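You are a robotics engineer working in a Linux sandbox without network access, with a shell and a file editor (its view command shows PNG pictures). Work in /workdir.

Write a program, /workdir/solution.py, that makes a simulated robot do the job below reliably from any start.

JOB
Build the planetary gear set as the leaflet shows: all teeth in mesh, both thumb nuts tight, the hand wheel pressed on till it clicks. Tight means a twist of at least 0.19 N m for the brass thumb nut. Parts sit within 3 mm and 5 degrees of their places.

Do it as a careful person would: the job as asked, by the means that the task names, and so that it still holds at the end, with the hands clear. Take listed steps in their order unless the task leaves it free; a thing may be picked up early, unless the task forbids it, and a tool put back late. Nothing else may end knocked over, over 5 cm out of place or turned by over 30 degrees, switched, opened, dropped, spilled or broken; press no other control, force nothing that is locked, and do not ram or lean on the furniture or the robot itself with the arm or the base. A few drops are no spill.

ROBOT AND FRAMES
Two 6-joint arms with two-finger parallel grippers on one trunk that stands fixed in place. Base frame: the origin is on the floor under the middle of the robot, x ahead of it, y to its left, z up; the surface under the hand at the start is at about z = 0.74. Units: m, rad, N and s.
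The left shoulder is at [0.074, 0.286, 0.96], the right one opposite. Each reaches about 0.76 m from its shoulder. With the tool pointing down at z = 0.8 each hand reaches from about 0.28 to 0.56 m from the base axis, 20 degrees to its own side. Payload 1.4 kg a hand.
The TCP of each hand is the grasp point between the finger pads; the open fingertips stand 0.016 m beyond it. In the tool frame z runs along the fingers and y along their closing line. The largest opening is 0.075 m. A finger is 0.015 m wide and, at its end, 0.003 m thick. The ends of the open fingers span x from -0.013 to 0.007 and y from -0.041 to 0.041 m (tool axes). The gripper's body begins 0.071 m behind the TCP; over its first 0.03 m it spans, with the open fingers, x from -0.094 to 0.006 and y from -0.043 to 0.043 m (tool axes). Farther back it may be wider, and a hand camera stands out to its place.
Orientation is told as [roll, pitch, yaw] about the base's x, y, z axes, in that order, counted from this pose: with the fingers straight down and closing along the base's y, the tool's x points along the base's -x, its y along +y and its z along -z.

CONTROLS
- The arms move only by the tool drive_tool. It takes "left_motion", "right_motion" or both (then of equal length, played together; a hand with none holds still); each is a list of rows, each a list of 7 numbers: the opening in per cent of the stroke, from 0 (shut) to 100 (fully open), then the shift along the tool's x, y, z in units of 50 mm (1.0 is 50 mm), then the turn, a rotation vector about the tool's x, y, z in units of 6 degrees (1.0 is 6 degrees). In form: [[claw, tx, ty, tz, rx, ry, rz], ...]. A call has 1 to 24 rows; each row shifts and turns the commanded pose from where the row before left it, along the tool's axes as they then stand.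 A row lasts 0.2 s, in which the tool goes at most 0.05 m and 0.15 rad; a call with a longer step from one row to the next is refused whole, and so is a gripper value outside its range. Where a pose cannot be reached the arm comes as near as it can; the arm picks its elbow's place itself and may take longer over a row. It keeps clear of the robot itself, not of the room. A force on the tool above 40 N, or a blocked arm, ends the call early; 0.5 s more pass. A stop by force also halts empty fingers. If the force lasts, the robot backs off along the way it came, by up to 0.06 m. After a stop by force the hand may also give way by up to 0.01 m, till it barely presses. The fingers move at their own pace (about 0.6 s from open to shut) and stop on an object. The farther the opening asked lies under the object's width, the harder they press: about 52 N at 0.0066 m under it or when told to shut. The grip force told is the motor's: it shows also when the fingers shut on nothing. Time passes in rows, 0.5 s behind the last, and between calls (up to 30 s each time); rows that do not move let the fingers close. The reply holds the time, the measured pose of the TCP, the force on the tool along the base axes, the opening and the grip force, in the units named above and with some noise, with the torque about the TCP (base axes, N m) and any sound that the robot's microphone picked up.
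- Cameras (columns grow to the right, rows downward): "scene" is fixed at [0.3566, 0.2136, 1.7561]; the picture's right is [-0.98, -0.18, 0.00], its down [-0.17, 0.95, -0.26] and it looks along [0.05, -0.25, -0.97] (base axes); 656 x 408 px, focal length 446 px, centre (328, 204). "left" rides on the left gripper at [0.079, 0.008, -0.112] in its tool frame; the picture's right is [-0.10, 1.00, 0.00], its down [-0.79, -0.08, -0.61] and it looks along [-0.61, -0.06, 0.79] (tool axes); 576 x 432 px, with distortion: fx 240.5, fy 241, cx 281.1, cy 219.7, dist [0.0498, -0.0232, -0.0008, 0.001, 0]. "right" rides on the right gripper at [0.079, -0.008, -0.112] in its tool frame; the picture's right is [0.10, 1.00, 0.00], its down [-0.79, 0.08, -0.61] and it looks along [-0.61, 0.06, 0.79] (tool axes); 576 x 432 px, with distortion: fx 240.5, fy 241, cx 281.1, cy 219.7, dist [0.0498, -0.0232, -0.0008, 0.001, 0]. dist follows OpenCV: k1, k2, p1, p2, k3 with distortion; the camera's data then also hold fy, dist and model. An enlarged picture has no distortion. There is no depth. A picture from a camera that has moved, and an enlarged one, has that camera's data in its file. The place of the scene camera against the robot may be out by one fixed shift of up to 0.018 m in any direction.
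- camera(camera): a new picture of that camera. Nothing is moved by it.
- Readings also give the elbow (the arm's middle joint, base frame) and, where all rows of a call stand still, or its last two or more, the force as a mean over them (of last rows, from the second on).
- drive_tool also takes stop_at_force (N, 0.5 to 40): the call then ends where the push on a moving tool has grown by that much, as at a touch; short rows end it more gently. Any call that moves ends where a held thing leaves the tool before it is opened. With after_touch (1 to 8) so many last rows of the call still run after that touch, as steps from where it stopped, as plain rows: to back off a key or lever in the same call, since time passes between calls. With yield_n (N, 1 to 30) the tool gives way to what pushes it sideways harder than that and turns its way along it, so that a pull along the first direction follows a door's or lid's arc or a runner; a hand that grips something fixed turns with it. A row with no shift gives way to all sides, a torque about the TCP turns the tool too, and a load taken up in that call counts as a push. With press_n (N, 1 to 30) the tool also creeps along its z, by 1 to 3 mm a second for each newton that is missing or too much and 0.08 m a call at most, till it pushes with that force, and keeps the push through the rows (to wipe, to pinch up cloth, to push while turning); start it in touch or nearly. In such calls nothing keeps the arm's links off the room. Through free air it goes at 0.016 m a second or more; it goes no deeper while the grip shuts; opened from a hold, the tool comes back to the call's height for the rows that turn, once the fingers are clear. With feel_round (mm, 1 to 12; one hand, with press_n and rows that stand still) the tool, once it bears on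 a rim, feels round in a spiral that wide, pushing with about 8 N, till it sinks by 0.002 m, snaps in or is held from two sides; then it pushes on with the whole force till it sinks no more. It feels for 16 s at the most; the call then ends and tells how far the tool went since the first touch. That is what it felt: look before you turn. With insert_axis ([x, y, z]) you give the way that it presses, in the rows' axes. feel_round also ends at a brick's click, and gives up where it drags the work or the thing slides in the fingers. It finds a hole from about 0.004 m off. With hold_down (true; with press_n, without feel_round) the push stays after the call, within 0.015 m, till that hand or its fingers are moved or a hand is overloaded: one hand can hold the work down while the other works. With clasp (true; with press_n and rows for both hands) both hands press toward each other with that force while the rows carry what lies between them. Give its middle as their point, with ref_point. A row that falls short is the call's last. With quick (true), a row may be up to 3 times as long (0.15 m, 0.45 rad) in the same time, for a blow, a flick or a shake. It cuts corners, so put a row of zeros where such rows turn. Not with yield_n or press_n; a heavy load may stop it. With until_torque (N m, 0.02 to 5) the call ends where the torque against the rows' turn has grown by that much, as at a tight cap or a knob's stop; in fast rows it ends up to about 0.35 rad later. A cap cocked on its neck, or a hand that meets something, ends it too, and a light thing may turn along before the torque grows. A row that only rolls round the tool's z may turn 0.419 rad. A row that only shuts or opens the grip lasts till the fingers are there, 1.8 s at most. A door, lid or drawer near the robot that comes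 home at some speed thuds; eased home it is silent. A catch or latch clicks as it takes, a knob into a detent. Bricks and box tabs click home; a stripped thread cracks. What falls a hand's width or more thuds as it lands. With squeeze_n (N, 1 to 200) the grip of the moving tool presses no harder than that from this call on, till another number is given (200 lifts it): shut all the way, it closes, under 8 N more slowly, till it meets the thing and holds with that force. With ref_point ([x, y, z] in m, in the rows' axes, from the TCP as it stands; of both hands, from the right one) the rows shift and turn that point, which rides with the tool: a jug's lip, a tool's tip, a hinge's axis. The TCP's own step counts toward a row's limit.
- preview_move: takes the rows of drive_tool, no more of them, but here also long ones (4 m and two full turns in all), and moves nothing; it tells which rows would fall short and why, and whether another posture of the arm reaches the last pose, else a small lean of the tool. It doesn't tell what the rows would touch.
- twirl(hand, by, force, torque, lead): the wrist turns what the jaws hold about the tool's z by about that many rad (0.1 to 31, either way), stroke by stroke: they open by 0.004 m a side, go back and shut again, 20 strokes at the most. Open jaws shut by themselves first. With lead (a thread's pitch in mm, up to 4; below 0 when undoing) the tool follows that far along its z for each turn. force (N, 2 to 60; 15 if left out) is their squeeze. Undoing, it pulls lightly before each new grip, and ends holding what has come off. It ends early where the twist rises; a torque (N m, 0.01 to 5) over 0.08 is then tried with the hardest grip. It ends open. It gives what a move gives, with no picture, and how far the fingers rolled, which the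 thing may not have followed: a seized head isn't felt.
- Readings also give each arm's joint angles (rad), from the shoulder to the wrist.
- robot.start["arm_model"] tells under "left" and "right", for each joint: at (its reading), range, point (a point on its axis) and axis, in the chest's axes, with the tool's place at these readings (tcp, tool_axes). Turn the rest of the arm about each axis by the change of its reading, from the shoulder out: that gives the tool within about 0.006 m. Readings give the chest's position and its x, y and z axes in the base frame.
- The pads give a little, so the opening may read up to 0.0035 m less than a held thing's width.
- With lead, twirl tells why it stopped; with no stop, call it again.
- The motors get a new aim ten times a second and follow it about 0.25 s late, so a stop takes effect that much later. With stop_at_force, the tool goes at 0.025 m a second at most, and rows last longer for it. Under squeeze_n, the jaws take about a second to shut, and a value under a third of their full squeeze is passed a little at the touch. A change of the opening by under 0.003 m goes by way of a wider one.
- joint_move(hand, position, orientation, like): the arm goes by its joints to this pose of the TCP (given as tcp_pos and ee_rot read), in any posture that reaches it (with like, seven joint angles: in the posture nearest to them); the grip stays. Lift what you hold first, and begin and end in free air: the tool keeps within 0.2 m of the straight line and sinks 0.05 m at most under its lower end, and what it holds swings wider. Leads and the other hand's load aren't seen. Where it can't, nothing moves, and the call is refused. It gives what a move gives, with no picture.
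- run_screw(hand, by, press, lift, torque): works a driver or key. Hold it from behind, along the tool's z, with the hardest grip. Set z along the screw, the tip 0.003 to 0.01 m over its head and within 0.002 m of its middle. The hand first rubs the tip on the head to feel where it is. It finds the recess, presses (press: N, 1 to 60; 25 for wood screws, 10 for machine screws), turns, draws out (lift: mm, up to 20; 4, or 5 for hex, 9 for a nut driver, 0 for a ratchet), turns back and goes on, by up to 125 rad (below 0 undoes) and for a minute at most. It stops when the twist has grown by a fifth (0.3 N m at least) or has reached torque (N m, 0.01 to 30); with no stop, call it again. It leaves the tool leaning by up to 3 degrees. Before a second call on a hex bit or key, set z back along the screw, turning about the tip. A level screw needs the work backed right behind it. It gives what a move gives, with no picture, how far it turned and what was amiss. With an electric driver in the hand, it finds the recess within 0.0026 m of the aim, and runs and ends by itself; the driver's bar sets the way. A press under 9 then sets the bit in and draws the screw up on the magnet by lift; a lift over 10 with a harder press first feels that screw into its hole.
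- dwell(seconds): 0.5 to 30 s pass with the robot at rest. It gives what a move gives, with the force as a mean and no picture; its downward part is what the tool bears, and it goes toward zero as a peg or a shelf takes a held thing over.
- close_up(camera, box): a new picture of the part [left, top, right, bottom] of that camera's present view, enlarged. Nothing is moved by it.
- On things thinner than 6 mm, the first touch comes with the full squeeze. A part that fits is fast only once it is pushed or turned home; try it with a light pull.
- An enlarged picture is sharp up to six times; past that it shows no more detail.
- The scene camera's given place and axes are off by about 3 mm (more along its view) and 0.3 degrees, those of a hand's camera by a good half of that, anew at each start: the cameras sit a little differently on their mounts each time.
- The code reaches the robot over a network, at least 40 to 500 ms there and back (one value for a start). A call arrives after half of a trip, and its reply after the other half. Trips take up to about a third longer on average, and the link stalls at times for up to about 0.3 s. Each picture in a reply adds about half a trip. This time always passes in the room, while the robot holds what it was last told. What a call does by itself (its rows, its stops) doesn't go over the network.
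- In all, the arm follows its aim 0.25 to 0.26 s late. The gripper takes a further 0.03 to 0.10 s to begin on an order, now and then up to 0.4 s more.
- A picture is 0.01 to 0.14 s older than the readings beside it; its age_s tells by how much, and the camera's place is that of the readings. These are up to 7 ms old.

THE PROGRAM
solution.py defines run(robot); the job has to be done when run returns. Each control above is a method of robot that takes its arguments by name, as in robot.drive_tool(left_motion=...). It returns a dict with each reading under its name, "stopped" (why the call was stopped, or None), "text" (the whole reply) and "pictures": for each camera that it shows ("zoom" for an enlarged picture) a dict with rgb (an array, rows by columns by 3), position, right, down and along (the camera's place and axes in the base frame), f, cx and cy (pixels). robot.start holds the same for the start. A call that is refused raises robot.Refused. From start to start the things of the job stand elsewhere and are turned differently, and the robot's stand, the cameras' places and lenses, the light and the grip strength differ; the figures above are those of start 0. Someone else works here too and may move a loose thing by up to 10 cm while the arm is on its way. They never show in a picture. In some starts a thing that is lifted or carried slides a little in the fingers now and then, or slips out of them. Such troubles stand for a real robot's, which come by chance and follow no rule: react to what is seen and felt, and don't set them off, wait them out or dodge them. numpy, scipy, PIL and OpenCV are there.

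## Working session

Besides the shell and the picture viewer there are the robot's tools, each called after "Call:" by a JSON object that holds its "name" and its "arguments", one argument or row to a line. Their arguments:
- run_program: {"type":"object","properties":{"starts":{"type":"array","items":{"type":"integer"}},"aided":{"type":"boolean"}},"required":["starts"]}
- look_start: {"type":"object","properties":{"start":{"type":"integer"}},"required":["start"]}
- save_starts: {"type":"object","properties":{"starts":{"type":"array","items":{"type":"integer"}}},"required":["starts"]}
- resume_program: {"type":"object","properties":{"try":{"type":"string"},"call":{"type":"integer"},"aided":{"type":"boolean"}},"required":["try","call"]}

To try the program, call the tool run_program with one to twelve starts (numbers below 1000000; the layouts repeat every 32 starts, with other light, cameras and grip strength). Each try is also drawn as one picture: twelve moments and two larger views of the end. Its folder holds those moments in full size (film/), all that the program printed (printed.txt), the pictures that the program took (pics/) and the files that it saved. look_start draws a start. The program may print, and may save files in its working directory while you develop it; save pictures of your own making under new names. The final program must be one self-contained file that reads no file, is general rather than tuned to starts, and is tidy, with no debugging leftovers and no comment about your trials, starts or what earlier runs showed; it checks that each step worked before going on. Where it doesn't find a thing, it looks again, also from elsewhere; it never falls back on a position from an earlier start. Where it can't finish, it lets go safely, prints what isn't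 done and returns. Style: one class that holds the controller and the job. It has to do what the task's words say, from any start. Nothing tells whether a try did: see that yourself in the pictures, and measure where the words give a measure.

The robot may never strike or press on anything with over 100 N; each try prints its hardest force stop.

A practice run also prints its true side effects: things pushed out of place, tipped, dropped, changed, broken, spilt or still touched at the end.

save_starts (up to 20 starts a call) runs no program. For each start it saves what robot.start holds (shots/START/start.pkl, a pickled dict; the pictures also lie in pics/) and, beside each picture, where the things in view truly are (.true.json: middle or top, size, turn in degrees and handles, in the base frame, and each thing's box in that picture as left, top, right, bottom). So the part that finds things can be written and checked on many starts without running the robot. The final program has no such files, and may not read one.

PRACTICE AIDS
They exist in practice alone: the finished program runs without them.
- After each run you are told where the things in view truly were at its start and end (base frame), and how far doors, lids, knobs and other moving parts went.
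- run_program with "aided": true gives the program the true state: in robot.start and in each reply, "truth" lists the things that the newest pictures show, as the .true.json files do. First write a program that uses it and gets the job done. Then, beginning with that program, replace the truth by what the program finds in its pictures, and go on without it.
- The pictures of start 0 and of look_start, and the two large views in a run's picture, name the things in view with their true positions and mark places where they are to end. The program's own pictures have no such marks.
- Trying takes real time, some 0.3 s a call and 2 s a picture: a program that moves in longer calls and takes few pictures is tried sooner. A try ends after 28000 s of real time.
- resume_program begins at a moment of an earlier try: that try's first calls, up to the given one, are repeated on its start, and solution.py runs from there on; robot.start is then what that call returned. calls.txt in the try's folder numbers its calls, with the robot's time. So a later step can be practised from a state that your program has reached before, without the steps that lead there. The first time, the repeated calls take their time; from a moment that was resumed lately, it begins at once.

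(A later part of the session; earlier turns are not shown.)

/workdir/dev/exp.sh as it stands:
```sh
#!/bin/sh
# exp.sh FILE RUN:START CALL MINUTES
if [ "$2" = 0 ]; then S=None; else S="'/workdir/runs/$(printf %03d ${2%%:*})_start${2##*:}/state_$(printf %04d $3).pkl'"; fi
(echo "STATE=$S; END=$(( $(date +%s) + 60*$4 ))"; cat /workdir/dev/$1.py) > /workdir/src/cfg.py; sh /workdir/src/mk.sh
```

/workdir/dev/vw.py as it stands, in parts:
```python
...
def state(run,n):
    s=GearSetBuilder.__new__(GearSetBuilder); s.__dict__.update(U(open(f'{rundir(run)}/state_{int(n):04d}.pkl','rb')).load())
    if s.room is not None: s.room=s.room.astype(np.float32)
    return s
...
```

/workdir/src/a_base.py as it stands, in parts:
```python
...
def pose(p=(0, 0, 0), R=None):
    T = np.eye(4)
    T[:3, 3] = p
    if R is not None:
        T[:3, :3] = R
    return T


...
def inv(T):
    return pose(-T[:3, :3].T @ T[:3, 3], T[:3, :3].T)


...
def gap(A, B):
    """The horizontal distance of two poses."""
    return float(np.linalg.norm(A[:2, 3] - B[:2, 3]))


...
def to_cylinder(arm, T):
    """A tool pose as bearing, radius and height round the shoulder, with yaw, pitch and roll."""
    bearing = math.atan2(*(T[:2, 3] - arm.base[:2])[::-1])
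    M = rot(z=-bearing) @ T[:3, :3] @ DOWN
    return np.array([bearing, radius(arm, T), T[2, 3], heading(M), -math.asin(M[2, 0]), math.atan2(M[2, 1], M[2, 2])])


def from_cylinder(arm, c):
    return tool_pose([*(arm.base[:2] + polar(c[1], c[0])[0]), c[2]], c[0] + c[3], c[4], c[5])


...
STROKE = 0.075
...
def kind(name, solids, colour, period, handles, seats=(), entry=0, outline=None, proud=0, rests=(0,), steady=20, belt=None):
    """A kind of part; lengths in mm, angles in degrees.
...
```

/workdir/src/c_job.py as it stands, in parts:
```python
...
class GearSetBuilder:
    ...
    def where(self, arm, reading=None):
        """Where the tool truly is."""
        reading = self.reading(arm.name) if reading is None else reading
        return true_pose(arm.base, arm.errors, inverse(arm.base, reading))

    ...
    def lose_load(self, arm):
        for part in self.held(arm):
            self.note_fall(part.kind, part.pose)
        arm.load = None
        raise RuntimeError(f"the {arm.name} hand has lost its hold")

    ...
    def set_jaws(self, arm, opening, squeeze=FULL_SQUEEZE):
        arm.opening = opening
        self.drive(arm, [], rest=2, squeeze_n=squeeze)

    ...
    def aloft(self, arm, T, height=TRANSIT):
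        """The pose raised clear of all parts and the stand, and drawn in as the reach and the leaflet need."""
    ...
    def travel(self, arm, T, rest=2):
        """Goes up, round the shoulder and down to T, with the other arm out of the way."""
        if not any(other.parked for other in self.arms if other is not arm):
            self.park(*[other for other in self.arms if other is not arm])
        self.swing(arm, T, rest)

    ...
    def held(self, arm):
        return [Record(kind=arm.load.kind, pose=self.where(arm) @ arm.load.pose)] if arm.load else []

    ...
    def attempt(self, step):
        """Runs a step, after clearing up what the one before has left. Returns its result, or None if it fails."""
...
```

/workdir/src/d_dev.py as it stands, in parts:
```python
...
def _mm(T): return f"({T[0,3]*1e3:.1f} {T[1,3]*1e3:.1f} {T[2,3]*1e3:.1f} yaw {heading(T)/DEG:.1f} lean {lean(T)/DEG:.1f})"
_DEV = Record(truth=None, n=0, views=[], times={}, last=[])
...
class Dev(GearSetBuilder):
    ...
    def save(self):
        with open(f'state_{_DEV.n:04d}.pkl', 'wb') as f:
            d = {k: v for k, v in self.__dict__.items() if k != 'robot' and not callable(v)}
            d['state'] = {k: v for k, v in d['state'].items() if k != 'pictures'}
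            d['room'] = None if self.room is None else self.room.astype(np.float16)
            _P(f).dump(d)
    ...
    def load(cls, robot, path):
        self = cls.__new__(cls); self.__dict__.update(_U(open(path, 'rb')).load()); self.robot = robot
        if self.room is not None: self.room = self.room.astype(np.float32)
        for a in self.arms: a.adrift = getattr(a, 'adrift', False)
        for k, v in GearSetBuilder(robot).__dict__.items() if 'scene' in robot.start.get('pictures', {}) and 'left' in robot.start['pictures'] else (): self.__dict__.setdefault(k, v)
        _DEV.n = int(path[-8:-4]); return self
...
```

```bash
cd /workdir; cat > dev/exp_whole.py <<'EOF'
def main(d,END=END):
    d.troubles=0
    rng=np.random.default_rng(int(abs(d.arms[0].mount[0,3])*1e7+d.state["clock"]*10+abs(d.state["right_tcp_pos"][1])*1e6))
    plan=set(int(x) for x in rng.choice(12,2,replace=False)); print('DROPS AT',plan)
    align=d.align
    def dropping(arm,seat):
        if len(d.fitted) in plan:
            plan.discard(len(d.fitted))
            a,b=to_cylinder(arm,d.where(arm)),to_cylinder(arm,d.plate.pose@seat@inv(arm.load.pose)); t=min(1,rng.uniform(0.1,1.1))
            d.travel(arm,d.aloft(arm,from_cylinder(arm,a+(b-a)*t)),rest=0)
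            print('DROP',arm.load.kind.name,'t %.2f'%t,_mm(d.held(arm)[0].pose),'from plate %.0f'%(1e3*gap(d.held(arm)[0].pose,d.plate.pose)))
            d.set_jaws(arm,min(STROKE,arm.load.width+0.012)); d.lose_load(arm)
        return align(arm,seat)
    d.align=dropping
    for i in range(90):
        d.save(); print('STATE',_DEV.n,'t',d.state['clock'],_time.strftime('%H:%M:%S'))
        if _time.time()>END: print('OUT OF TIME'); break
        try:
            if d.attempt(d.step): print('FINISHED'); break
        except Exception:
            _tb.print_exc(file=_sys.stdout); d.troubles+=3; d.upset=True
        if d.troubles>=14: break
    d.save(); print('STATE',_DEV.n,'t',d.state['clock'])
EOF
sh dev/exp.sh exp_whole 0 0 95; timeout 300 python3 dev/plan.py 0 2>&1 | tail -5; df -h /workdir | tail -1
```

```text
0 ok t=1051 pics=212 cpu=12 (420.0 -0.0 740.0 yaw 70.0 lean 0.0) (sun:l0/0) (bridge:r10/3) DRAGplate[-58.  77.]:r0 sun:l0/0 planet:r0/3 planet:r0/3 planet:r30/10 (planet:r40/8) planet:r0/3 ring:l0/1 spacer:l0/3 spacer:l0/4 bridge:l0/3 thumb:r0/2 tighten:(1, 0)/3.1 thumb:r30/7 tighten:(0, 0)/3.1 hand:r0/1
/dev/vda        252G   10G   72G  13% /
```

Call:
{"name": "run_program", "arguments": {
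  "starts": [128,129,130,131,132,133,135,136,137,138,140,142],
  "aided": true
}}

```text
start 128: the program ran to its end; ended at 1844 s after 1123 calls; force stops 0; side effects: none; picture: runs/029_start128/film.png
truly, at the start (base frame, m): gear plate middle [0.478, -0.077, 0.77], turned 70.0 degrees; sun gear middle [0.441, 0.101, 0.764], turned 158.0 degrees; planet gear middle [0.426, -0.295, 0.752], turned -76.0 degrees; planet gear middle [0.641, -0.191, 0.752], turned -30.0 degrees; planet gear middle [0.346, -0.325, 0.752], turned -142.0 degrees; planet gear middle [0.668, -0.292, 0.752], turned -38.0 degrees; ring gear middle [0.582, 0.19, 0.751], turned 152.0 degrees; spacer sleeve middle [0.445, 0.32, 0.754], turned 40.0 degrees; spacer sleeve middle [0.382, 0.163, 0.754], turned 104.0 degrees; gear bridge middle [0.32, -0.161, 0.744], turned -83.0 degrees; brass thumb nut middle [0.573, -0.335, 0.747], turned -37.0 degrees; brass thumb nut middle [0.627, -0.117, 0.747], turned -166.0 degrees; hand wheel middle [0.527, -0.269, 0.748], turned -8.0 degrees
truly, at the end (base frame, m): gear plate middle [0.391, -0.006, 0.77], turned 89.0 degrees; sun gear middle [0.39, -0.006, 0.776], turned 118.0 degrees; planet gear middle [0.416, -0.031, 0.764], turned -45.0 degrees; planet gear middle [0.365, -0.031, 0.764], turned -14.0 degrees; planet gear middle [0.366, 0.02, 0.764], turned -104.0 degrees; planet gear middle [0.416, 0.02, 0.764], turned 74.0 degrees; ring gear middle [0.391, -0.006, 0.763], turned 150.0 degrees; gear bridge middle [0.391, -0.006, 0.784], turned -91.0 degrees; brass thumb nut middle [0.389, -0.092, 0.795], turned 20.0 degrees; brass thumb nut middle [0.392, 0.08, 0.795], turned 175.0 degrees; hand wheel middle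 [0.39, -0.006, 0.798], turned 163.0 degrees
fitted 12 troubles 6 MB 212 TIMES {'drive_tool': [776.0, 1933.0, 1809.0], 'close_up': [313.0, 397.0, 0.0], 'camera': [2.0, 8.0, 0.0], 'dwell': [30.0, 88.0, 33.0], 'joint_move': [2.0, 1.0, 2.0]} cpu 272 wall 2834 22:25:21

start 129: the program ran to its end; ended at 1683 s after 1018 calls; force stops 0; side effects: none; picture: runs/029_start129/film.png
truly, at the start (base frame, m): gear plate middle [0.414, 0.114, 0.77], turned -176.0 degrees; sun gear middle [0.274, 0.424, 0.764], turned -12.0 degrees; planet gear middle [0.367, -0.114, 0.752], turned -47.0 degrees; planet gear middle [0.294, -0.179, 0.752], turned 171.0 degrees; planet gear middle [0.516, -0.054, 0.752], turned 75.0 degrees; planet gear middle [0.59, -0.098, 0.752], turned -48.0 degrees; ring gear middle [0.556, 0.418, 0.751], turned -19.0 degrees; spacer sleeve middle [0.366, 0.266, 0.754], turned 155.0 degrees; spacer sleeve middle [0.322, 0.493, 0.754], turned -46.0 degrees; gear bridge middle [0.234, 0.132, 0.744], turned 80.0 degrees; brass thumb nut middle [0.574, 0.227, 0.747], turned -48.0 degrees; brass thumb nut middle [0.613, 0.138, 0.747], turned -167.0 degrees; hand wheel middle [0.568, 0.033, 0.748], turned -18.0 degrees
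truly, at the end (base frame, m): gear plate middle [0.344, 0.049, 0.77], turned -176.0 degrees; planet gear middle [0.32, 0.021, 0.764], turned -9.0 degrees; planet gear middle [0.371, 0.026, 0.764], turned -160.0 degrees; planet gear middle [0.316, 0.072, 0.764], turned 110.0 degrees; planet gear middle [0.367, 0.076, 0.764], turned -11.0 degrees; ring gear middle [0.344, 0.048, 0.763], turned 24.0 degrees; spacer sleeve middle [0.258, 0.042, 0.766], turned 24.0 degrees; gear bridge middle [0.344, 0.049, 0.784], turned 4.0 degrees; brass thumb nut middle [0.429, 0.055, 0.795], turned -107.0 degrees; brass thumb nut middle [0.258, 0.043, 0.795], turned -132.0 degrees; hand wheel middle [0.344, 0.049, 0.798], turned -24.0 degrees
fitted 12 troubles 5 MB 213 TIMES {'drive_tool': [686.0, 1765.0, 1645.0], 'close_up': [294.0, 365.0, 0.0], 'camera': [2.0, 5.0, 0.0], 'dwell': [33.0, 93.0, 36.0], 'joint_move': [3.0, 2.0, 2.0]} cpu 237 wall 2591 22:26:01

start 130: the program ran to its end; ended at 2134 s after 1025 calls; force stops 0; side effects: none; picture: runs/029_start130/film.png
truly, at the start (base frame, m): gear plate middle [0.481, -0.011, 0.77], turned -91.0 degrees; sun gear middle [0.299, 0.122, 0.764], turned 55.0 degrees; planet gear middle [0.479, -0.212, 0.752], turned -94.0 degrees; planet gear middle [0.365, -0.252, 0.752], turned 92.0 degrees; planet gear middle [0.282, 0.045, 0.752], turned -58.0 degrees; planet gear middle [0.368, -0.179, 0.752], turned -105.0 degrees; ring gear middle [0.54, 0.241, 0.751], turned -40.0 degrees; spacer sleeve middle [0.388, 0.132, 0.754], turned 109.0 degrees; spacer sleeve middle [0.367, 0.087, 0.754], turned 91.0 degrees; gear bridge middle [0.648, 0.035, 0.744], turned -96.0 degrees; brass thumb nut middle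 [0.425, -0.248, 0.747], turned 98.0 degrees; brass thumb nut middle [0.349, -0.079, 0.747], turned -142.0 degrees; hand wheel middle [0.571, -0.216, 0.748], turned 73.0 degrees
truly, at the end (base frame, m): gear plate middle [0.407, 0.004, 0.77], turned -80.0 degrees; planet gear middle [0.377, 0.025, 0.764], turned -63.0 degrees; planet gear middle [0.436, -0.016, 0.764], turned 58.0 degrees; planet gear middle [0.386, -0.025, 0.764], turned -63.0 degrees; ring gear middle [0.407, 0.005, 0.763], turned -79.0 degrees; spacer sleeve middle [0.392, 0.089, 0.766], turned 89.0 degrees; spacer sleeve middle [0.422, -0.081, 0.766], turned 74.0 degrees; gear bridge middle [0.406, 0.004, 0.784], turned -80.0 degrees; brass thumb nut middle [0.432, -0.11, 0.747], turned -144.0 degrees; brass thumb nut middle [0.392, 0.089, 0.795], turned -172.0 degrees; hand wheel middle [0.571, -0.216, 0.748], turned 73.0 degrees; gear set leaflet middle [0.822, -0.089, 0.873], turned -82.0 degrees
fitted 10 troubles 14 MB 212 TIMES {'drive_tool': [693.0, 1751.0, 2109.0], 'close_up': [312.0, 461.0, 0.0], 'camera': [2.0, 5.0, 0.0], 'joint_move': [6.0, 5.0, 7.0], 'dwell': [12.0, 39.0, 17.0]} cpu 330 wall 2739 22:24:49

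start 131: the program ran to its end; ended at 1283 s after 767 calls; force stops 1, the hardest at 43 N; side effects: gears nut on the floor; picture: runs/029_start131/film.png
truly, at the start (base frame, m): gear plate middle [0.574, -0.03, 0.77], turned -6.0 degrees; sun gear middle [0.465, 0.11, 0.764], turned -105.0 degrees; planet gear middle [0.49, -0.219, 0.752], turned -98.0 degrees; planet gear middle [0.448, -0.287, 0.752], turned 8.0 degrees; planet gear middle [0.352, -0.331, 0.752], turned 83.0 degrees; planet gear middle [0.714, -0.291, 0.752], turned 133.0 degrees; ring gear middle [0.553, 0.234, 0.751], turned 9.0 degrees; spacer sleeve middle [0.631, 0.097, 0.754], turned 64.0 degrees; spacer sleeve middle [0.399, 0.326, 0.754], turned -34.0 degrees; gear bridge middle [0.366, -0.101, 0.744], turned -114.0 degrees; brass thumb nut middle [0.339, -0.233, 0.747], turned 81.0 degrees; brass thumb nut middle [0.462, -0.341, 0.747], turned 96.0 degrees; hand wheel middle [0.602, -0.207, 0.748], turned 166.0 degrees
truly, at the end (base frame, m): gear plate middle [0.412, -0.132, 0.77], turned -15.0 degrees; sun gear middle [0.412, -0.132, 0.776], turned -134.0 degrees; planet gear middle [0.395, -0.101, 0.764], turned -121.0 degrees; planet gear middle [0.381, -0.15, 0.764], turned 29.0 degrees; planet gear middle [0.443, -0.114, 0.764], turned 120.0 degrees; planet gear middle [0.431, -0.163, 0.764], turned -180.0 degrees; ring gear middle [0.413, -0.132, 0.763], turned -5.0 degrees; spacer sleeve middle [0.496, -0.154, 0.766], turned -85.0 degrees; spacer sleeve middle [0.329, -0.11, 0.766], turned 178.0 degrees; gear bridge middle [0.413, -0.132, 0.784], turned 165.0 degrees; brass thumb nut middle [0.339, -0.233, 0.747], turned 81.0 degrees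; brass thumb nut middle [0.104, -0.18, 0.01], turned 69.0 degrees; hand wheel middle [0.602, -0.207, 0.748], turned 166.0 degrees
fitted 9 troubles 14 MB 213 TIMES {'drive_tool': [505.0, 1124.0, 1282.0], 'close_up': [259.0, 337.0, 0.0], 'camera': [2.0, 4.0, 0.0], 'joint_move': [1.0, 1.0, 1.0]} cpu 203 wall 1783 22:25:19

start 132: the program ran to its end; ended at 767 s after 455 calls; force stops 0; side effects: none; picture: runs/029_start132/film.png
truly, at the start (base frame, m): gear plate middle [0.571, -0.005, 0.77], turned 31.0 degrees; sun gear middle [0.371, 0.194, 0.764], turned 117.0 degrees; planet gear middle [0.329, -0.057, 0.752], turned -64.0 degrees; planet gear middle [0.318, -0.248, 0.752], turned 128.0 degrees; planet gear middle [0.621, -0.26, 0.752], turned 130.0 degrees; planet gear middle [0.47, -0.187, 0.752], turned 79.0 degrees; ring gear middle [0.547, 0.22, 0.751], turned -75.0 degrees; spacer sleeve middle [0.335, 0.122, 0.754], turned 129.0 degrees; spacer sleeve middle [0.348, 0.305, 0.754], turned 97.0 degrees; gear bridge middle [0.405, -0.048, 0.744], turned 91.0 degrees; brass thumb nut middle [0.534, -0.183, 0.747], turned -154.0 degrees; brass thumb nut middle [0.363, -0.176, 0.747], turned 89.0 degrees; hand wheel middle [0.43, -0.268, 0.748], turned -55.0 degrees
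truly, at the end (base frame, m): gear plate middle [0.571, -0.005, 0.77], turned 31.0 degrees; sun gear middle [0.571, -0.005, 0.776], turned 61.0 degrees; planet gear middle [0.58, 0.03, 0.764], turned 166.0 degrees; planet gear middle [0.318, -0.248, 0.752], turned 128.0 degrees; planet gear middle [0.536, 0.004, 0.764], turned 166.0 degrees; planet gear middle [0.562, -0.04, 0.764], turned 135.0 degrees; ring gear middle [0.547, 0.22, 0.751], turned -75.0 degrees; gear bridge middle [0.575, -0.336, 0.744], turned -2.0 degrees; brass thumb nut middle [0.474, -0.294, 0.747], turned -85.0 degrees; brass thumb nut middle [0.363, -0.176, 0.747], turned 89.0 degrees; hand wheel middle [0.43, -0.268, 0.748], turned -55.0 degrees
fitted 4 troubles 14 MB 212 TIMES {'drive_tool': [279.0, 644.0, 755.0], 'close_up': [174.0, 233.0, 0.0], 'camera': [2.0, 4.0, 0.0]} cpu 134 wall 1111 22:25:22

start 133: the program ran to its end; ended at 1742 s after 1044 calls; force stops 0; side effects: none; picture: runs/029_start133/film.png
truly, at the start (base frame, m): gear plate middle [0.569, -0.069, 0.77], turned 100.0 degrees; sun gear middle [0.363, 0.205, 0.764], turned 30.0 degrees; planet gear middle [0.426, -0.043, 0.752], turned -44.0 degrees; planet gear middle [0.341, -0.345, 0.752], turned -163.0 degrees; planet gear middle [0.501, -0.24, 0.752], turned 13.0 degrees; planet gear middle [0.493, -0.345, 0.752], turned 32.0 degrees; ring gear middle [0.572, 0.137, 0.751], turned -95.0 degrees; spacer sleeve middle [0.443, 0.049, 0.754], turned 168.0 degrees; spacer sleeve middle [0.396, 0.276, 0.754], turned -72.0 degrees; gear bridge middle [0.332, -0.036, 0.744], turned -71.0 degrees; brass thumb nut middle [0.344, -0.244, 0.747], turned 95.0 degrees; brass thumb nut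 middle [0.649, -0.33, 0.747], turned -159.0 degrees; hand wheel middle [0.411, -0.345, 0.748], turned 7.0 degrees
truly, at the end (base frame, m): gear plate middle [0.389, -0.004, 0.77], turned 91.0 degrees; planet gear middle [0.415, -0.029, 0.764], turned -44.0 degrees; planet gear middle [0.364, 0.021, 0.764], turned -103.0 degrees; planet gear middle [0.414, 0.022, 0.764], turned 136.0 degrees; planet gear middle [0.364, -0.03, 0.764], turned 77.0 degrees; ring gear middle [0.389, -0.004, 0.763], turned 91.0 degrees; gear bridge middle [0.39, -0.004, 0.784], turned -89.0 degrees; brass thumb nut middle [0.39, -0.09, 0.795], turned 77.0 degrees; brass thumb nut middle [0.388, 0.082, 0.795], turned -142.0 degrees; hand wheel middle [0.39, -0.004, 0.798], turned 62.0 degrees
fitted 12 troubles 2 MB 209 TIMES {'drive_tool': [725.0, 1854.0, 1709.0], 'close_up': [288.0, 378.0, 0.0], 'camera': [2.0, 4.0, 0.0], 'dwell': [27.0, 89.0, 31.0], 'joint_move': [2.0, 1.0, 2.0]} cpu 243 wall 2704 22:26:01

start 135: the program ran to its end; ended at 1918 s after 998 calls; force stops 0; side effects: none; picture: runs/029_start135/film.png
truly, at the start (base frame, m): gear plate middle [0.455, 0.041, 0.77], turned -78.0 degrees; sun gear middle [0.297, 0.288, 0.764], turned -82.0 degrees; planet gear middle [0.405, -0.233, 0.752], turned 68.0 degrees; planet gear middle [0.255, -0.104, 0.752], turned -65.0 degrees; planet gear middle [0.511, -0.189, 0.752], turned 165.0 degrees; planet gear middle [0.268, -0.204, 0.752], turned 65.0 degrees; ring gear middle [0.505, 0.309, 0.751], turned 128.0 degrees; spacer sleeve middle [0.194, 0.174, 0.754], turned -119.0 degrees; spacer sleeve middle [0.217, 0.265, 0.754], turned 177.0 degrees; gear bridge middle [0.286, 0.12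, 0.744], turned 110.0 degrees; brass thumb nut middle [0.45, -0.136, 0.747], turned -149.0 degrees; brass thumb nut middle [0.331, -0.124, 0.747], turned 46.0 degrees; hand wheel middle [0.58, -0.193, 0.748], turned -11.0 degrees
truly, at the end (base frame, m): gear plate middle [0.353, 0.02, 0.77], turned -90.0 degrees; sun gear middle [0.353, 0.02, 0.776], turned -121.0 degrees; planet gear middle [0.378, 0.045, 0.764], turned 106.0 degrees; planet gear middle [0.327, -0.006, 0.764], turned 135.0 degrees; planet gear middle [0.327, 0.045, 0.764], turned -165.0 degrees; planet gear middle [0.378, -0.006, 0.764], turned 47.0 degrees; ring gear middle [0.353, 0.02, 0.763], turned 110.0 degrees; gear bridge middle [0.353, 0.02, 0.784], turned 90.0 degrees; brass thumb nut middle [0.353, -0.066, 0.795], turned -163.0 degrees; brass thumb nut middle [0.352, 0.106, 0.795], turned -82.0 degrees; hand wheel middle [0.353, 0.02, 0.798], turned 10.0 degrees; red fuse middle [0.497, 0.774, 0.756], turned -90.0 degrees
fitted 12 troubles 4 MB 216 TIMES {'drive_tool': [690.0, 1932.0, 1882.0], 'close_up': [280.0, 411.0, 0.0], 'camera': [2.0, 5.0, 0.0], 'dwell': [24.0, 81.0, 32.0], 'joint_move': [2.0, 2.0, 2.0]} cpu 244 wall 2807 22:26:01

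start 136: the program ran to its end; ended at 1546 s after 983 calls; force stops 0; side effects: none; picture: runs/029_start136/film.png
truly, at the start (base frame, m): gear plate middle [0.527, -0.105, 0.77], turned -61.0 degrees; sun gear middle [0.299, 0.137, 0.764], turned 146.0 degrees; planet gear middle [0.438, -0.286, 0.752], turned -108.0 degrees; planet gear middle [0.394, -0.364, 0.752], turned -105.0 degrees; planet gear middle [0.359, -0.026, 0.752], turned -46.0 degrees; planet gear middle [0.291, -0.339, 0.752], turned 108.0 degrees; ring gear middle [0.588, 0.181, 0.751], turned -113.0 degrees; spacer sleeve middle [0.417, 0.137, 0.754], turned 72.0 degrees; spacer sleeve middle [0.486, 0.059, 0.754], turned 110.0 degrees; gear bridge middle [0.265, -0.134, 0.744], turned 79.0 degrees; brass thumb nut middle [0.332, -0.176, 0.747], turned -11.0 degrees; brass thumb nut middle [0.589, -0.324, 0.747], turned -131.0 degrees; hand wheel middle [0.604, -0.386, 0.748], turned 113.0 degrees
truly, at the end (base frame, m): gear plate middle [0.396, -0.002, 0.77], turned -65.0 degrees; sun gear middle [0.396, -0.002, 0.776], turned 174.0 degrees; planet gear middle [0.408, 0.031, 0.764], turned -80.0 degrees; planet gear middle [0.362, 0.01, 0.764], turned -48.0 degrees; planet gear middle [0.43, -0.015, 0.764], turned -79.0 degrees; planet gear middle [0.384, -0.036, 0.764], turned -169.0 degrees; ring gear middle [0.396, -0.003, 0.763], turned -85.0 degrees; spacer sleeve middle [0.359, 0.075, 0.766], turned 52.0 degrees; spacer sleeve middle [0.433, -0.08, 0.766], turned 41.0 degrees; gear bridge middle [0.396, -0.002, 0.784], turned 115.0 degrees; brass thumb nut middle [0.433, -0.08, 0.795], turned -33.0 degrees; brass thumb nut middle [0.36, 0.075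, 0.795], turned -97.0 degrees; hand wheel middle [0.396, -0.002, 0.798], turned 163.0 degrees
fitted 12 troubles 3 MB 216 TIMES {'drive_tool': [674.0, 1738.0, 1512.0], 'close_up': [275.0, 348.0, 0.0], 'camera': [2.0, 5.0, 0.0], 'dwell': [30.0, 87.0, 32.0], 'joint_move': [2.0, 1.0, 2.0]} cpu 223 wall 2525 22:26:01

start 137: the program ran to its end; ended at 1951 s after 1155 calls; force stops 0; side effects: none; picture: runs/029_start137/film.png
truly, at the start (base frame, m): gear plate middle [0.609, -0.017, 0.77], turned 125.0 degrees; sun gear middle [0.341, 0.049, 0.764], turned -70.0 degrees; planet gear middle [0.218, -0.14, 0.752], turned -151.0 degrees; planet gear middle [0.363, -0.284, 0.752], turned -130.0 degrees; planet gear middle [0.436, -0.032, 0.752], turned 47.0 degrees; planet gear middle [0.364, -0.052, 0.752], turned 149.0 degrees; ring gear middle [0.661, 0.3, 0.751], turned -26.0 degrees; spacer sleeve middle [0.617, 0.17, 0.754], turned -91.0 degrees; spacer sleeve middle [0.54, 0.252, 0.754], turned 121.0 degrees; gear bridge middle [0.487, 0.104, 0.744], turned -138.0 degrees; brass thumb nut middle [0.36, -0.19, 0.747], turned 145.0 degrees; brass thumb nut middle [0.488, -0.162, 0.747], turned 49.0 degrees; hand wheel middle [0.575, -0.198, 0.748], turned 172.0 degrees
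truly, at the end (base frame, m): gear plate middle [0.412, -0.024, 0.77], turned 118.0 degrees; planet gear middle [0.423, 0.01, 0.764], turned -107.0 degrees; planet gear middle [0.401, -0.059, 0.764], turned -135.0 degrees; planet gear middle [0.447, -0.035, 0.764], turned 43.0 degrees; planet gear middle [0.378, -0.014, 0.764], turned 164.0 degrees; ring gear middle [0.412, -0.025, 0.763], turned -62.0 degrees; spacer sleeve middle [0.453, -0.101, 0.766], turned -124.0 degrees; gear bridge middle [0.412, -0.025, 0.784], turned -62.0 degrees; brass thumb nut middle [0.452, -0.1, 0.795], turned -84.0 degrees; brass thumb nut middle [0.372, 0.052, 0.795], turned 44.0 degrees; hand wheel middle [0.412, -0.024, 0.798], turned -143.0 degrees; idler block middle [0.084, -0.749, 0.75], turned -127.0 degrees; extruder cover middle [0.166, -0.781, 0.744], turned -139.0 degrees
fitted 12 troubles 3 MB 217 TIMES {'drive_tool': [812.0, 2068.0, 1923.0], 'close_up': [317.0, 414.0, 0.0], 'camera': [2.0, 5.0, 0.0], 'joint_move': [3.0, 2.0, 2.0], 'dwell': [21.0, 60.0, 24.0]} cpu 265 wall 2938 22:24:47

start 138: the program ran to its end; ended at 1112 s after 654 calls; force stops 0; side effects: none; picture: runs/029_start138/film.png
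truly, at the start (base frame, m): gear plate middle [0.53, 0.025, 0.77], turned -90.0 degrees; sun gear middle [0.435, 0.397, 0.764], turned 68.0 degrees; planet gear middle [0.422, -0.129, 0.752], turned 7.0 degrees; planet gear middle [0.488, -0.222, 0.752], turned -92.0 degrees; planet gear middle [0.412, -0.035, 0.752], turned 87.0 degrees; planet gear middle [0.712, -0.121, 0.752], turned 166.0 degrees; ring gear middle [0.578, 0.244, 0.751], turned 143.0 degrees; spacer sleeve middle [0.415, 0.153, 0.754], turned -21.0 degrees; spacer sleeve middle [0.416, 0.253, 0.754], turned 102.0 degrees; gear bridge middle [0.342, 0.016, 0.744], turned -99.0 degrees; brass thumb nut middle [0.555, -0.213, 0.747], turned -25.0 degrees; brass thumb nut middle [0.402, -0.196, 0.747], turned 106.0 degrees; hand wheel middle [0.68, -0.021, 0.748], turned 165.0 degrees
truly, at the end (base frame, m): gear plate middle [0.422, 0.024, 0.77], turned -89.0 degrees; sun gear middle [0.422, 0.024, 0.776], turned 62.0 degrees; planet gear middle [0.397, -0.002, 0.764], turned 15.0 degrees; planet gear middle [0.448, -0.001, 0.764], turned -73.0 degrees; planet gear middle [0.396, 0.049, 0.764], turned 163.0 degrees; planet gear middle [0.447, 0.05, 0.764], turned -164.0 degrees; ring gear middle [0.422, 0.025, 0.763], turned 131.0 degrees; spacer sleeve middle [0.417, 0.006, 0.772], turned -129.0 degrees; spacer sleeve middle [0.42, 0.11, 0.766], turned 43.0 degrees; gear bridge middle [0.386, 0.21, 0.744], turned -22.0 degrees; brass thumb nut middle [0.555, -0.213, 0.747], turned -25.0 degrees; brass thumb nut middle [0.402, -0.196, 0.747], turned 106.0 degrees; hand wheel middle [0.68, -0.021, 0.748], turned 165.0 degrees; gear set leaflet middle [0.855, -0.038, 0.873], turned -88.0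 degrees
fitted 7 troubles 14 MB 213 TIMES {'drive_tool': [426.0, 942.0, 1112.0], 'close_up': [226.0, 314.0, 0.0], 'camera': [2.0, 4.0, 0.0]} cpu 184 wall 1557 22:24:49

start 140: the program ran to its end; ended at 2018 s after 1044 calls; force stops 0; side effects: none; picture: runs/029_start140/film.png
truly, at the start (base frame, m): gear plate middle [0.543, 0.044, 0.77], turned -168.0 degrees; sun gear middle [0.309, 0.337, 0.764], turned 35.0 degrees; planet gear middle [0.323, -0.124, 0.752], turned 35.0 degrees; planet gear middle [0.536, -0.15, 0.752], turned -180.0 degrees; planet gear middle [0.409, -0.119, 0.752], turned -69.0 degrees; planet gear middle [0.628, -0.245, 0.752], turned -121.0 degrees; ring gear middle [0.557, 0.246, 0.751], turned 39.0 degrees; spacer sleeve middle [0.447, 0.386, 0.754], turned -132.0 degrees; spacer sleeve middle [0.425, 0.248, 0.754], turned -163.0 degrees; gear bridge middle [0.314, 0.019, 0.744], turned -105.0 degrees; brass thumb nut middle [0.477, -0.145, 0.747], turned 32.0 degrees; brass thumb nut middle [0.358, -0.226, 0.747], turned -67.0 degrees; hand wheel middle [0.625, -0.172, 0.748], turned 118.0 degrees
truly, at the end (base frame, m): gear plate middle [0.365, 0.038, 0.77], turned -177.0 degrees; sun gear middle [0.365, 0.038, 0.776], turned -26.0 degrees; planet gear middle [0.342, 0.012, 0.764], turned 47.0 degrees; planet gear middle [0.392, 0.015, 0.764], turned -132.0 degrees; planet gear middle [0.338, 0.062, 0.764], turned -14.0 degrees; planet gear middle [0.389, 0.065, 0.764], turned -41.0 degrees; ring gear middle [0.365, 0.039, 0.763], turned -7.0 degrees; gear bridge middle [0.366, 0.038, 0.784], turned 3.0 degrees; brass thumb nut middle [0.451, 0.044, 0.795], turned 10.0 degrees; brass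 thumb nut middle [0.28, 0.033, 0.795], turned -69.0 degrees; hand wheel middle [0.365, 0.038, 0.798], turned 180.0 degrees
fitted 12 troubles 5 MB 210 TIMES {'drive_tool': [715.0, 2054.0, 1968.0], 'close_up': [291.0, 442.0, 0.0], 'camera': [2.0, 4.0, 0.0], 'joint_move': [3.0, 2.0, 3.0], 'dwell': [33.0, 127.0, 45.0]} cpu 240 wall 2985 22:25:19

start 142: the program ran to its end; ended at 2166 s after 1123 calls; force stops 0; side effects: none; picture: runs/029_start142/film.png
truly, at the start (base frame, m): gear plate middle [0.479, 0.086, 0.77], turned -85.0 degrees; sun gear middle [0.312, 0.131, 0.764], turned -87.0 degrees; planet gear middle [0.482, -0.143, 0.752], turned 133.0 degrees; planet gear middle [0.412, -0.193, 0.752], turned -81.0 degrees; planet gear middle [0.26, -0.192, 0.752], turned -161.0 degrees; planet gear middle [0.263, -0.112, 0.752], turned -32.0 degrees; ring gear middle [0.546, 0.337, 0.751], turned -30.0 degrees; spacer sleeve middle [0.253, 0.063, 0.754], turned 3.0 degrees; spacer sleeve middle [0.321, 0.293, 0.754], turned -178.0 degrees; gear bridge middle [0.343, -0.013, 0.744], turned 92.0 degrees; brass thumb nut middle [0.643, -0.06, 0.747], turned 177.0 degrees; brass thumb nut middle [0.528, -0.062, 0.747], turned -108.0 degrees; hand wheel middle [0.573, -0.163, 0.748], turned -66.0 degrees
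truly, at the end (base frame, m): gear plate middle [0.362, 0.027, 0.77], turned -87.0 degrees; sun gear middle [0.362, 0.027, 0.776], turned -84.0 degrees; planet gear middle [0.338, 0.0, 0.764], turned 164.0 degrees; planet gear middle [0.389, 0.003, 0.764], turned -73.0 degrees; planet gear middle [0.335, 0.051, 0.764], turned -134.0 degrees; planet gear middle [0.386, 0.054, 0.764], turned 48.0 degrees; ring gear middle [0.362, 0.028, 0.763], turned -177.0 degrees; gear bridge middle [0.362, 0.027, 0.783], turned 93.0 degrees; brass thumb nut middle [0.358, 0.113, 0.793], turned 144.0 degrees; brass thumb nut middle [0.367, -0.059, 0.795], turned 120.0 degrees; hand wheel middle [0.362, 0.027, 0.798], turned -38.0 degrees
fitted 12 troubles 9 MB 213 TIMES {'drive_tool': [782.0, 2425.0, 2134.0], 'close_up': [315.0, 446.0, 0.0], 'camera': [2.0, 5.0, 0.0], 'joint_move': [3.0, 3.0, 3.0], 'dwell': [21.0, 105.0, 27.0]} cpu 282 wall 3401 22:24:50
```

```bash
cd /workdir; for s in 130 131 132 138 142; do echo "=== $s"; grep -n "DROP\|failed\|FALLEN\|Traceback\|Error\|!! [a-zA-Z]* [^|]" runs/029_start$s/log.txt | grep -v "!! None\|twist\|torque" | cut -c1-190; done
```

```text
=== 130
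1:DROPS AT {0, 5}
60:   [108] !! stopped in row 8 (right hand): the held thing left the tool; the commanded pose is now the measured one | ["right joints allow a turn about the tool's z of: [1.92, -2.269]", '
61:A step has failed: the right hand has lost its hold.
64:   [120] FALLEN thumb nut 0.92/264 at (304.5 -25.5 755.1 yaw -86.8 lean 178.7) low 740.8 TRUE [-2.4  5.6 -1.1] tilt 180
70:A step has failed: the fingers did not close on the thumb nut.
73:   [143] FALLEN thumb nut 0.91/262 at (315.1 1.9 755.0 yaw 2.3 lean 179.4) low 740.8 TRUE [-2.1  5.2 -1. ] tilt 180
82:   [155] !! stopped in row 7 (left hand): the held thing left the tool; the commanded pose is now the measured one | ["left joints allow a turn about the tool's z of: [1.745, -2.443]", 's
83:A step has failed: the left hand has lost its hold.
86:   [167] FALLEN thumb nut 0.90/258 at (314.6 2.6 755.1 yaw -5.9 lean 178.5) low 740.8 TRUE [-1.5  5.5 -1.2] tilt 180
99:   [194] FALLEN thumb nut 0.93/242 at (316.3 249.6 751.5 yaw 33.5 lean 90.0) low 738.8 TRUE [-4.4  3.6  1.5] tilt 90
108:   [207] !! stopped in row 7 (left hand): the held thing left the tool; the commanded pose is now the measured one | ["left joints allow a turn about the tool's z of: [1.222, -3.142]", '
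109:A step has failed: the left hand has lost its hold.
112:   [218] FALLEN thumb nut 0.97/278 at (319.5 178.9 754.4 yaw -93.0 lean 179.7) low 740.4 TRUE [-3.5  4.  -0.4] tilt 180
115:A step has failed: the thumb nut is not where it was.
118:   [232] FALLEN thumb nut 0.94/273 at (360.7 107.3 754.8 yaw 7.0 lean 179.6) low 740.7 TRUE [-2.6  4.8 -0.8] tilt 180
127:   [247] !! stopped in row 1 (right hand): the held thing left the tool; the commanded pose is now the measured one | ["right joints allow a turn about the tool's z of: [2.094, -2.094]",
128:A step has failed: the right hand has lost its hold.
131:   [259] FALLEN thumb nut 0.97/278 at (357.3 148.5 754.3 yaw 1.0 lean 179.7) low 740.3 TRUE [-3.3  4.5 -0.3] tilt 180
144:   [286] FALLEN thumb nut 0.92/239 at (311.9 246.2 752.2 yaw 32.9 lean 90.1) low 739.4 TRUE [-4.1  3.9  0.8] tilt 90
176:DROP sun gear t 0.55 (359.5 50.1 814.9 yaw -56.8 lean 0.3) from plate 75
177:A step has failed: the left hand has lost its hold.
180:   [357] FALLEN sun gear 0.86/323 at (361.0 50.8 754.6 yaw 3.3 lean 1.3) low 754.2 TRUE [-4.3  5.7 -2.4] tilt 0
298:DROP ring gear t 0.42 (502.5 121.2 812.4 yaw -51.1 lean 0.5) from plate 165
299:A step has failed: the left hand has lost its hold.
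302:   [583] FALLEN ring gear 0.93/730 at (503.6 118.9 754.8 yaw 0.7 lean 13.4) low 739.8 TRUE [-3.9  5.   0.7] tilt 14
477:   [963] !! stopped in row 10 (right hand): the held thing left the tool; the commanded pose is now the measured one | ["right joints allow a turn about the tool's z of: [2.094, -1.92]",
478:A step has failed: the right hand has lost its hold.
481:   [975] FALLEN thumb nut 0.92/261 at (431.9 -123.1 755.8 yaw -1.7 lean 179.0) low 741.5 TRUE [-2.9  6.  -1.8] tilt 180
487:A step has failed: the fingers did not close on the thumb nut.
490:   [995] FALLEN thumb nut 0.95/232 at (434.4 -115.7 756.1 yaw 52.7 lean 179.1) low 741.9 TRUE [-2.5  5.6 -2.1] tilt 180
491:A step has failed: the thumb nut cannot be gripped as it has fallen.
494:   [1005] FALLEN thumb nut 0.94/222 at (434.1 -115.1 755.8 yaw -6.8 lean 179.0) low 741.6 TRUE [-2.1  5.  -1.8] tilt 180
495:A step has failed: the thumb nut cannot be gripped as it has fallen.
498:   [1015] FALLEN thumb nut 0.95/229 at (434.1 -115.7 755.3 yaw 52.4 lean 178.9) low 741.1 TRUE [-2.2  5.7 -1.3] tilt 180
499:A step has failed: the thumb nut cannot be gripped as it has fallen.
502:   [1025] FALLEN thumb nut 0.98/110 at (433.9 -114.9 755.6 yaw -6.7 lean 178.8) low 741.3 TRUE [-2.   4.8 -1.6] tilt 180
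503:A step has failed: the thumb nut cannot be gripped as it has fallen.
=== 131
1:DROPS AT {9, 1}
114:DROP planet gear t 0.21 (383.6 -290.9 817.6 yaw 0.4 lean 0.3) from plate 165
115:A step has failed: the right hand has lost its hold.
118:   [227] FALLEN planet gear 0.91/320 at (382.0 -291.1 740.2 yaw 0.8 lean 0.1) low 740.1 TRUE [-0.  -4.  -0.2] tilt 0
311:DROP thumb nut t 0.53 (411.9 -198.7 811.7 yaw 23.0 lean 1.1) from plate 70
312:A step has failed: the right hand has lost its hold.
316:   [616] FALLEN thumb nut 0.89/81 at (380.7 -166.0 757.7 yaw -99.3 lean 114.5) low 740.3 TRUE [-37.4 -62.3  -7.8] tilt 0
317:A step has failed: the thumb nut cannot be gripped as it has fallen.
320:   [625] FALLEN thumb nut 0.78/178 at (387.5 -154.2 781.0 yaw -73.9 lean 57.2) low 772.9 TRUE [-50.4 -84.3 -37.8] tilt 0
322:A step has failed: the thumb nut is not where it was.
325:   [636] FALLEN thumb nut 0.78/180 at (387.7 -154.2 781.2 yaw -69.1 lean 58.7) low 772.8 TRUE [-50.7 -84.5 -37.8] tilt 0
330:   [647] !! stopped in row 2 (right hand): the force on the tool passed its limit at 43 N (the readings are from after the stop); the commanded pose is now the measured one | ["right joi
332:A step has failed: the fingers did not close on the thumb nut.
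335:   [659] FALLEN thumb nut 0.77/189 at (387.0 -155.2 782.6 yaw -67.8 lean 58.1) low 774.4 TRUE [-49.9 -83.4 -39.3] tilt 0
337:A step has failed: the thumb nut is not where it was.
340:   [673] FALLEN thumb nut 0.82/223 at (384.9 -157.1 786.2 yaw -70.1 lean 56.6) low 778.3 TRUE [-47.9 -81.4 -43.1] tilt 0
342:A step has failed: the thumb nut is not where it was.
345:   [687] FALLEN thumb nut 0.74/157 at (395.4 -154.4 777.7 yaw -55.7 lean 56.7) low 769.7 TRUE [-58.2 -84.2 -34.5] tilt 0
346:A step has failed: the thumb nut cannot be gripped as it has fallen.
349:   [696] FALLEN thumb nut 0.70/152 at (395.0 -155.0 779.3 yaw -50.8 lean 60.5) low 770.5 TRUE [-57.9 -83.7 -35.7] tilt 0
350:A step has failed: the thumb nut cannot be gripped as it has fallen.
353:   [705] FALLEN thumb nut 0.70/189 at (387.1 -158.8 784.6 yaw -42.4 lean 51.0) low 777.7 TRUE [-49.9 -79.3 -42. ] tilt 0
355:A step has failed: the thumb nut is not where it was.
358:   [719] FALLEN thumb nut 0.82/207 at (384.8 -155.0 781.9 yaw -28.5 lean 54.1) low 774.4 TRUE [-47.6 -83.3 -39. ] tilt 0
360:A step has failed: the thumb nut is not where it was.
363:   [733] FALLEN thumb nut 0.77/210 at (380.5 -161.6 789.4 yaw -25.3 lean 49.6) low 782.9 TRUE [-43.3 -76.5 -47. ] tilt 0
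365:A step has failed: the thumb nut is not where it was.
368:   [744] FALLEN thumb nut 0.76/186 at (383.1 -162.6 787.6 yaw -32.5 lean 46.7) low 781.8 TRUE [-45.7 -75.2 -45.4] tilt 0
374:A step has failed: the fingers did not close on the thumb nut.
377:   [765] FALLEN thumb nut 0.73/198 at (381.3 -159.1 786.4 yaw -25.4 lean 49.9) low 779.8 TRUE [-44.  -79.  -43.9] tilt 0
379:A step has failed: the thumb nut is not where it was.
=== 132
1:DROPS AT {0, 3}
33:A step has failed: the plate was moved.
45:DROP sun gear t 0.70 (520.8 75.2 817.4 yaw -48.8 lean 0.2) from plate 86
46:A step has failed: the left hand has lost its hold.
49:   [99] FALLEN sun gear 0.28/42 at (475.9 52.6 793.3 yaw -31.7 lean 112.5) low 769.9 TRUE [-37.2 100.1 -20.2] tilt 0
50:A step has failed: the sun gear is not where it fell.
53:   [110] FALLEN sun gear 0.27/78 at (522.2 62.4 752.2 yaw -49.2 lean 30.0) low 742.1 TRUE [-66.6 102.4  -8.8] tilt 0
54:A step has failed: the sun gear is not where it fell.
57:   [121] FALLEN sun gear 0.17/63 at (521.4 75.9 743.3 yaw -47.5 lean 0.9) low 743.0 TRUE [-74.7  97.   -3.1] tilt 0
58:A step has failed: the sun gear is not where it fell.
61:   [132] FALLEN sun gear 0.35/85 at (535.9 14.3 792.6 yaw 131.1 lean 140.6) low 753.0 TRUE [-77.7 148.6 -10.2] tilt 0
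62:A step has failed: the sun gear is not where it fell.
180:DROP planet gear t 0.56 (478.6 -16.2 816.7 yaw -52.4 lean 0.5) from plate 95
181:A step has failed: the left hand has lost its hold.
184:   [365] FALLEN planet gear 0.87/297 at (471.0 -20.5 749.3 yaw 5.8 lean 21.9) low 741.7 TRUE [-16.3 -12.   -1.4] tilt 23
198:   [397] FALLEN planet gear 0.96/343 at (563.1 136.9 740.7 yaw 73.0 lean 0.2) low 740.6 TRUE [-12.2 -15.9  -0.7] tilt 0
220:A step has failed: the place of the planet gear is out of reach.
223:A step has failed: the place of the planet gear is out of reach.
226:A step has failed: the place of the planet gear is out of reach.
229:A step has failed: the place of the planet gear is out of reach.
232:A step has failed: the place of the planet gear is out of reach.
235:A step has failed: the place of the planet gear is out of reach.
238:A step has failed: the place of the planet gear is out of reach.
=== 138
1:DROPS AT {2, 7}
122:DROP planet gear t 0.93 (444.4 1.4 813.6 yaw -39.5 lean 0.3) from plate 44
123:A step has failed: the right hand has lost its hold.
126:   [242] FALLEN planet gear 0.78/132 at (442.7 -51.5 776.7 yaw 9.9 lean 178.5) low 752.5 TRUE [ 4.  -8.6 -0.7] tilt 180
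139:   [271] FALLEN planet gear 0.67/201 at (364.2 367.1 760.5 yaw -34.3 lean 90.3) low 740.6 TRUE [  4.5 -11.1  -0.4] tilt 90
152:   [297] FALLEN planet gear 0.89/314 at (363.7 355.7 740.2 yaw 12.6 lean 0.4) low 740.1 TRUE [  5.3 -10.6  -0.2] tilt 0
272:DROP spacer sleeve t 0.96 (420.9 -43.7 816.2 yaw 58.2 lean 0.2) from plate 76
273:A step has failed: the left hand has lost its hold.
276:   [533] FALLEN spacer sleeve 0.49/68 at (415.1 -7.4 752.5 yaw 58.8 lean 3.2) low 752.0 TRUE [ 1.1 13.4  5.7] tilt 91
277:A step has failed: the spacer sleeve is not where it fell.
280:   [544] FALLEN spacer sleeve 0.53/55 at (440.1 40.9 773.7 yaw -179.9 lean 117.0) low 754.1 TRUE [-35.4 -34.4   4.6] tilt 91
281:A step has failed: the spacer sleeve is not where it fell.
284:   [555] FALLEN spacer sleeve 0.95/133 at (401.3 24.5 772.4 yaw 49.6 lean 90.1) low 764.6 TRUE [ 5.2 -9.5 -0.4] tilt 91
285:A step has failed: the spacer sleeve cannot be gripped as it has fallen.
288:   [566] FALLEN spacer sleeve 0.88/107 at (401.6 23.6 771.2 yaw 50.2 lean 88.9) low 763.5 TRUE [ 4.6 -9.   0.5] tilt 91
289:A step has failed: the spacer sleeve cannot be gripped as it has fallen.
292:   [577] FALLEN spacer sleeve 0.92/140 at (400.8 24.3 772.9 yaw 50.4 lean 91.1) low 764.6 TRUE [ 5.5 -9.5 -0.6] tilt 91
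293:A step has failed: the spacer sleeve cannot be gripped as it has fallen.
296:   [588] FALLEN spacer sleeve 0.94/113 at (402.6 22.8 770.3 yaw 49.9 lean 88.9) low 762.5 TRUE [ 3.8 -7.9  1.5] tilt 91
297:A step has failed: the spacer sleeve cannot be gripped as it has fallen.
300:   [599] FALLEN spacer sleeve 0.92/108 at (402.7 22.3 769.8 yaw 51.5 lean 88.7) low 762.0 TRUE [ 3.5 -7.7  1.8] tilt 91
301:A step has failed: the spacer sleeve cannot be gripped as it has fallen.
304:   [610] FALLEN spacer sleeve 0.90/127 at (401.9 24.7 771.3 yaw 47.7 lean 84.7) low 763.5 TRUE [ 5.2 -9.  -0.6] tilt 91
305:A step has failed: the spacer sleeve cannot be gripped as it has fallen.
308:   [621] FALLEN spacer sleeve 0.96/101 at (400.0 23.8 772.8 yaw 49.8 lean 90.2) low 764.9 TRUE [ 6.4 -8.9 -0.8] tilt 91
309:A step has failed: the spacer sleeve cannot be gripped as it has fallen.
312:   [632] FALLEN spacer sleeve 0.78/100 at (401.1 24.4 774.1 yaw 49.8 lean 95.4) low 763.7 TRUE [ 5.4 -9.5 -0.8] tilt 91
313:A step has failed: the spacer sleeve cannot be gripped as it has fallen.
316:   [643] FALLEN spacer sleeve 0.90/108 at (402.1 22.6 771.2 yaw 51.7 lean 91.7) low 762.5 TRUE [ 4.1 -8.   1.2] tilt 91
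317:A step has failed: the spacer sleeve cannot be gripped as it has fallen.
320:   [654] FALLEN spacer sleeve 0.95/94 at (399.6 23.8 772.5 yaw 52.3 lean 92.9) low 763.3 TRUE [ 6.5 -9.4  0.2] tilt 91
321:A step has failed: the spacer sleeve cannot be gripped as it has fallen.
=== 142
1:DROPS AT {5, 7}
189:DROP ring gear t 0.97 (381.7 39.5 808.5 yaw -78.4 lean 0.4) from plate 10
190:A step has failed: the left hand has lost its hold.
193:   [372] FALLEN ring gear 0.93/726 at (379.8 40.4 765.8 yaw -77.5 lean 12.0) low 752.3 TRUE [-10.2  -6.2  -0.3] tilt 12
204:   [390] !! stopped in row 1 (left hand): the held thing left the tool; the commanded pose is now the measured one | ["left joints allow a turn about the tool's z of: [2.094, -2.094]", '
205:A step has failed: the left hand has lost its hold.
208:   [401] FALLEN ring gear 0.91/809 at (475.1 283.1 740.3 yaw -2.2 lean 0.2) low 740.0 TRUE [-11.2  -6.1  -0. ] tilt 0
257:DROP spacer sleeve t 0.96 (379.5 -48.5 812.3 yaw 79.0 lean 0.7) from plate 81
258:A step has failed: the right hand has lost its hold.
261:   [498] FALLEN spacer sleeve 0.57/55 at (363.9 -14.9 767.6 yaw 148.7 lean 118.2) low 747.7 TRUE [-4.1 -1.7  6.9] tilt 131
262:A step has failed: the spacer sleeve is not where it fell.
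265:   [509] FALLEN spacer sleeve 0.52/61 at (364.0 110.1 760.9 yaw -0.0 lean 1.2) low 760.8 TRUE [-9.1  1.6 -8.8] tilt 0
266:A step has failed: the spacer sleeve is not where it fell.
269:   [520] FALLEN spacer sleeve 0.47/70 at (419.9 39.5 761.5 yaw -0.1 lean 56.6) low 755.0 TRUE [-38.3 -50.2  -1.2] tilt 131
270:A step has failed: the spacer sleeve is not where it fell.
273:   [531] FALLEN spacer sleeve 0.54/61 at (346.7 34.1 770.6 yaw -177.7 lean 95.8) low 760.0 TRUE [ 37.  -43.   -1.2] tilt 131
274:A step has failed: the spacer sleeve cannot be gripped as it has fallen.
277:   [542] FALLEN spacer sleeve 0.44/60 at (347.9 23.2 767.0 yaw 7.2 lean 85.3) low 759.2 TRUE [ 35.8 -34.7  -0.1] tilt 131
278:A step has failed: the spacer sleeve is not where it fell.
281:   [553] FALLEN spacer sleeve 0.54/62 at (349.4 30.6 762.1 yaw 2.4 lean 91.3) low 753.6 TRUE [ 34.4 -39.8   6.2] tilt 131
282:A step has failed: the spacer sleeve is not where it fell.
285:   [564] FALLEN spacer sleeve 0.54/61 at (364.2 113.5 758.6 yaw -0.0 lean 2.4) low 758.3 TRUE [-9.6 -2.  -6.5] tilt 0
287:   [566] FALLEN spacer sleeve 0.93/96 at (365.1 120.4 750.7 yaw -0.0 lean 2.4) low 750.4 TRUE [-10.5  -8.9   1.5] tilt 0
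```

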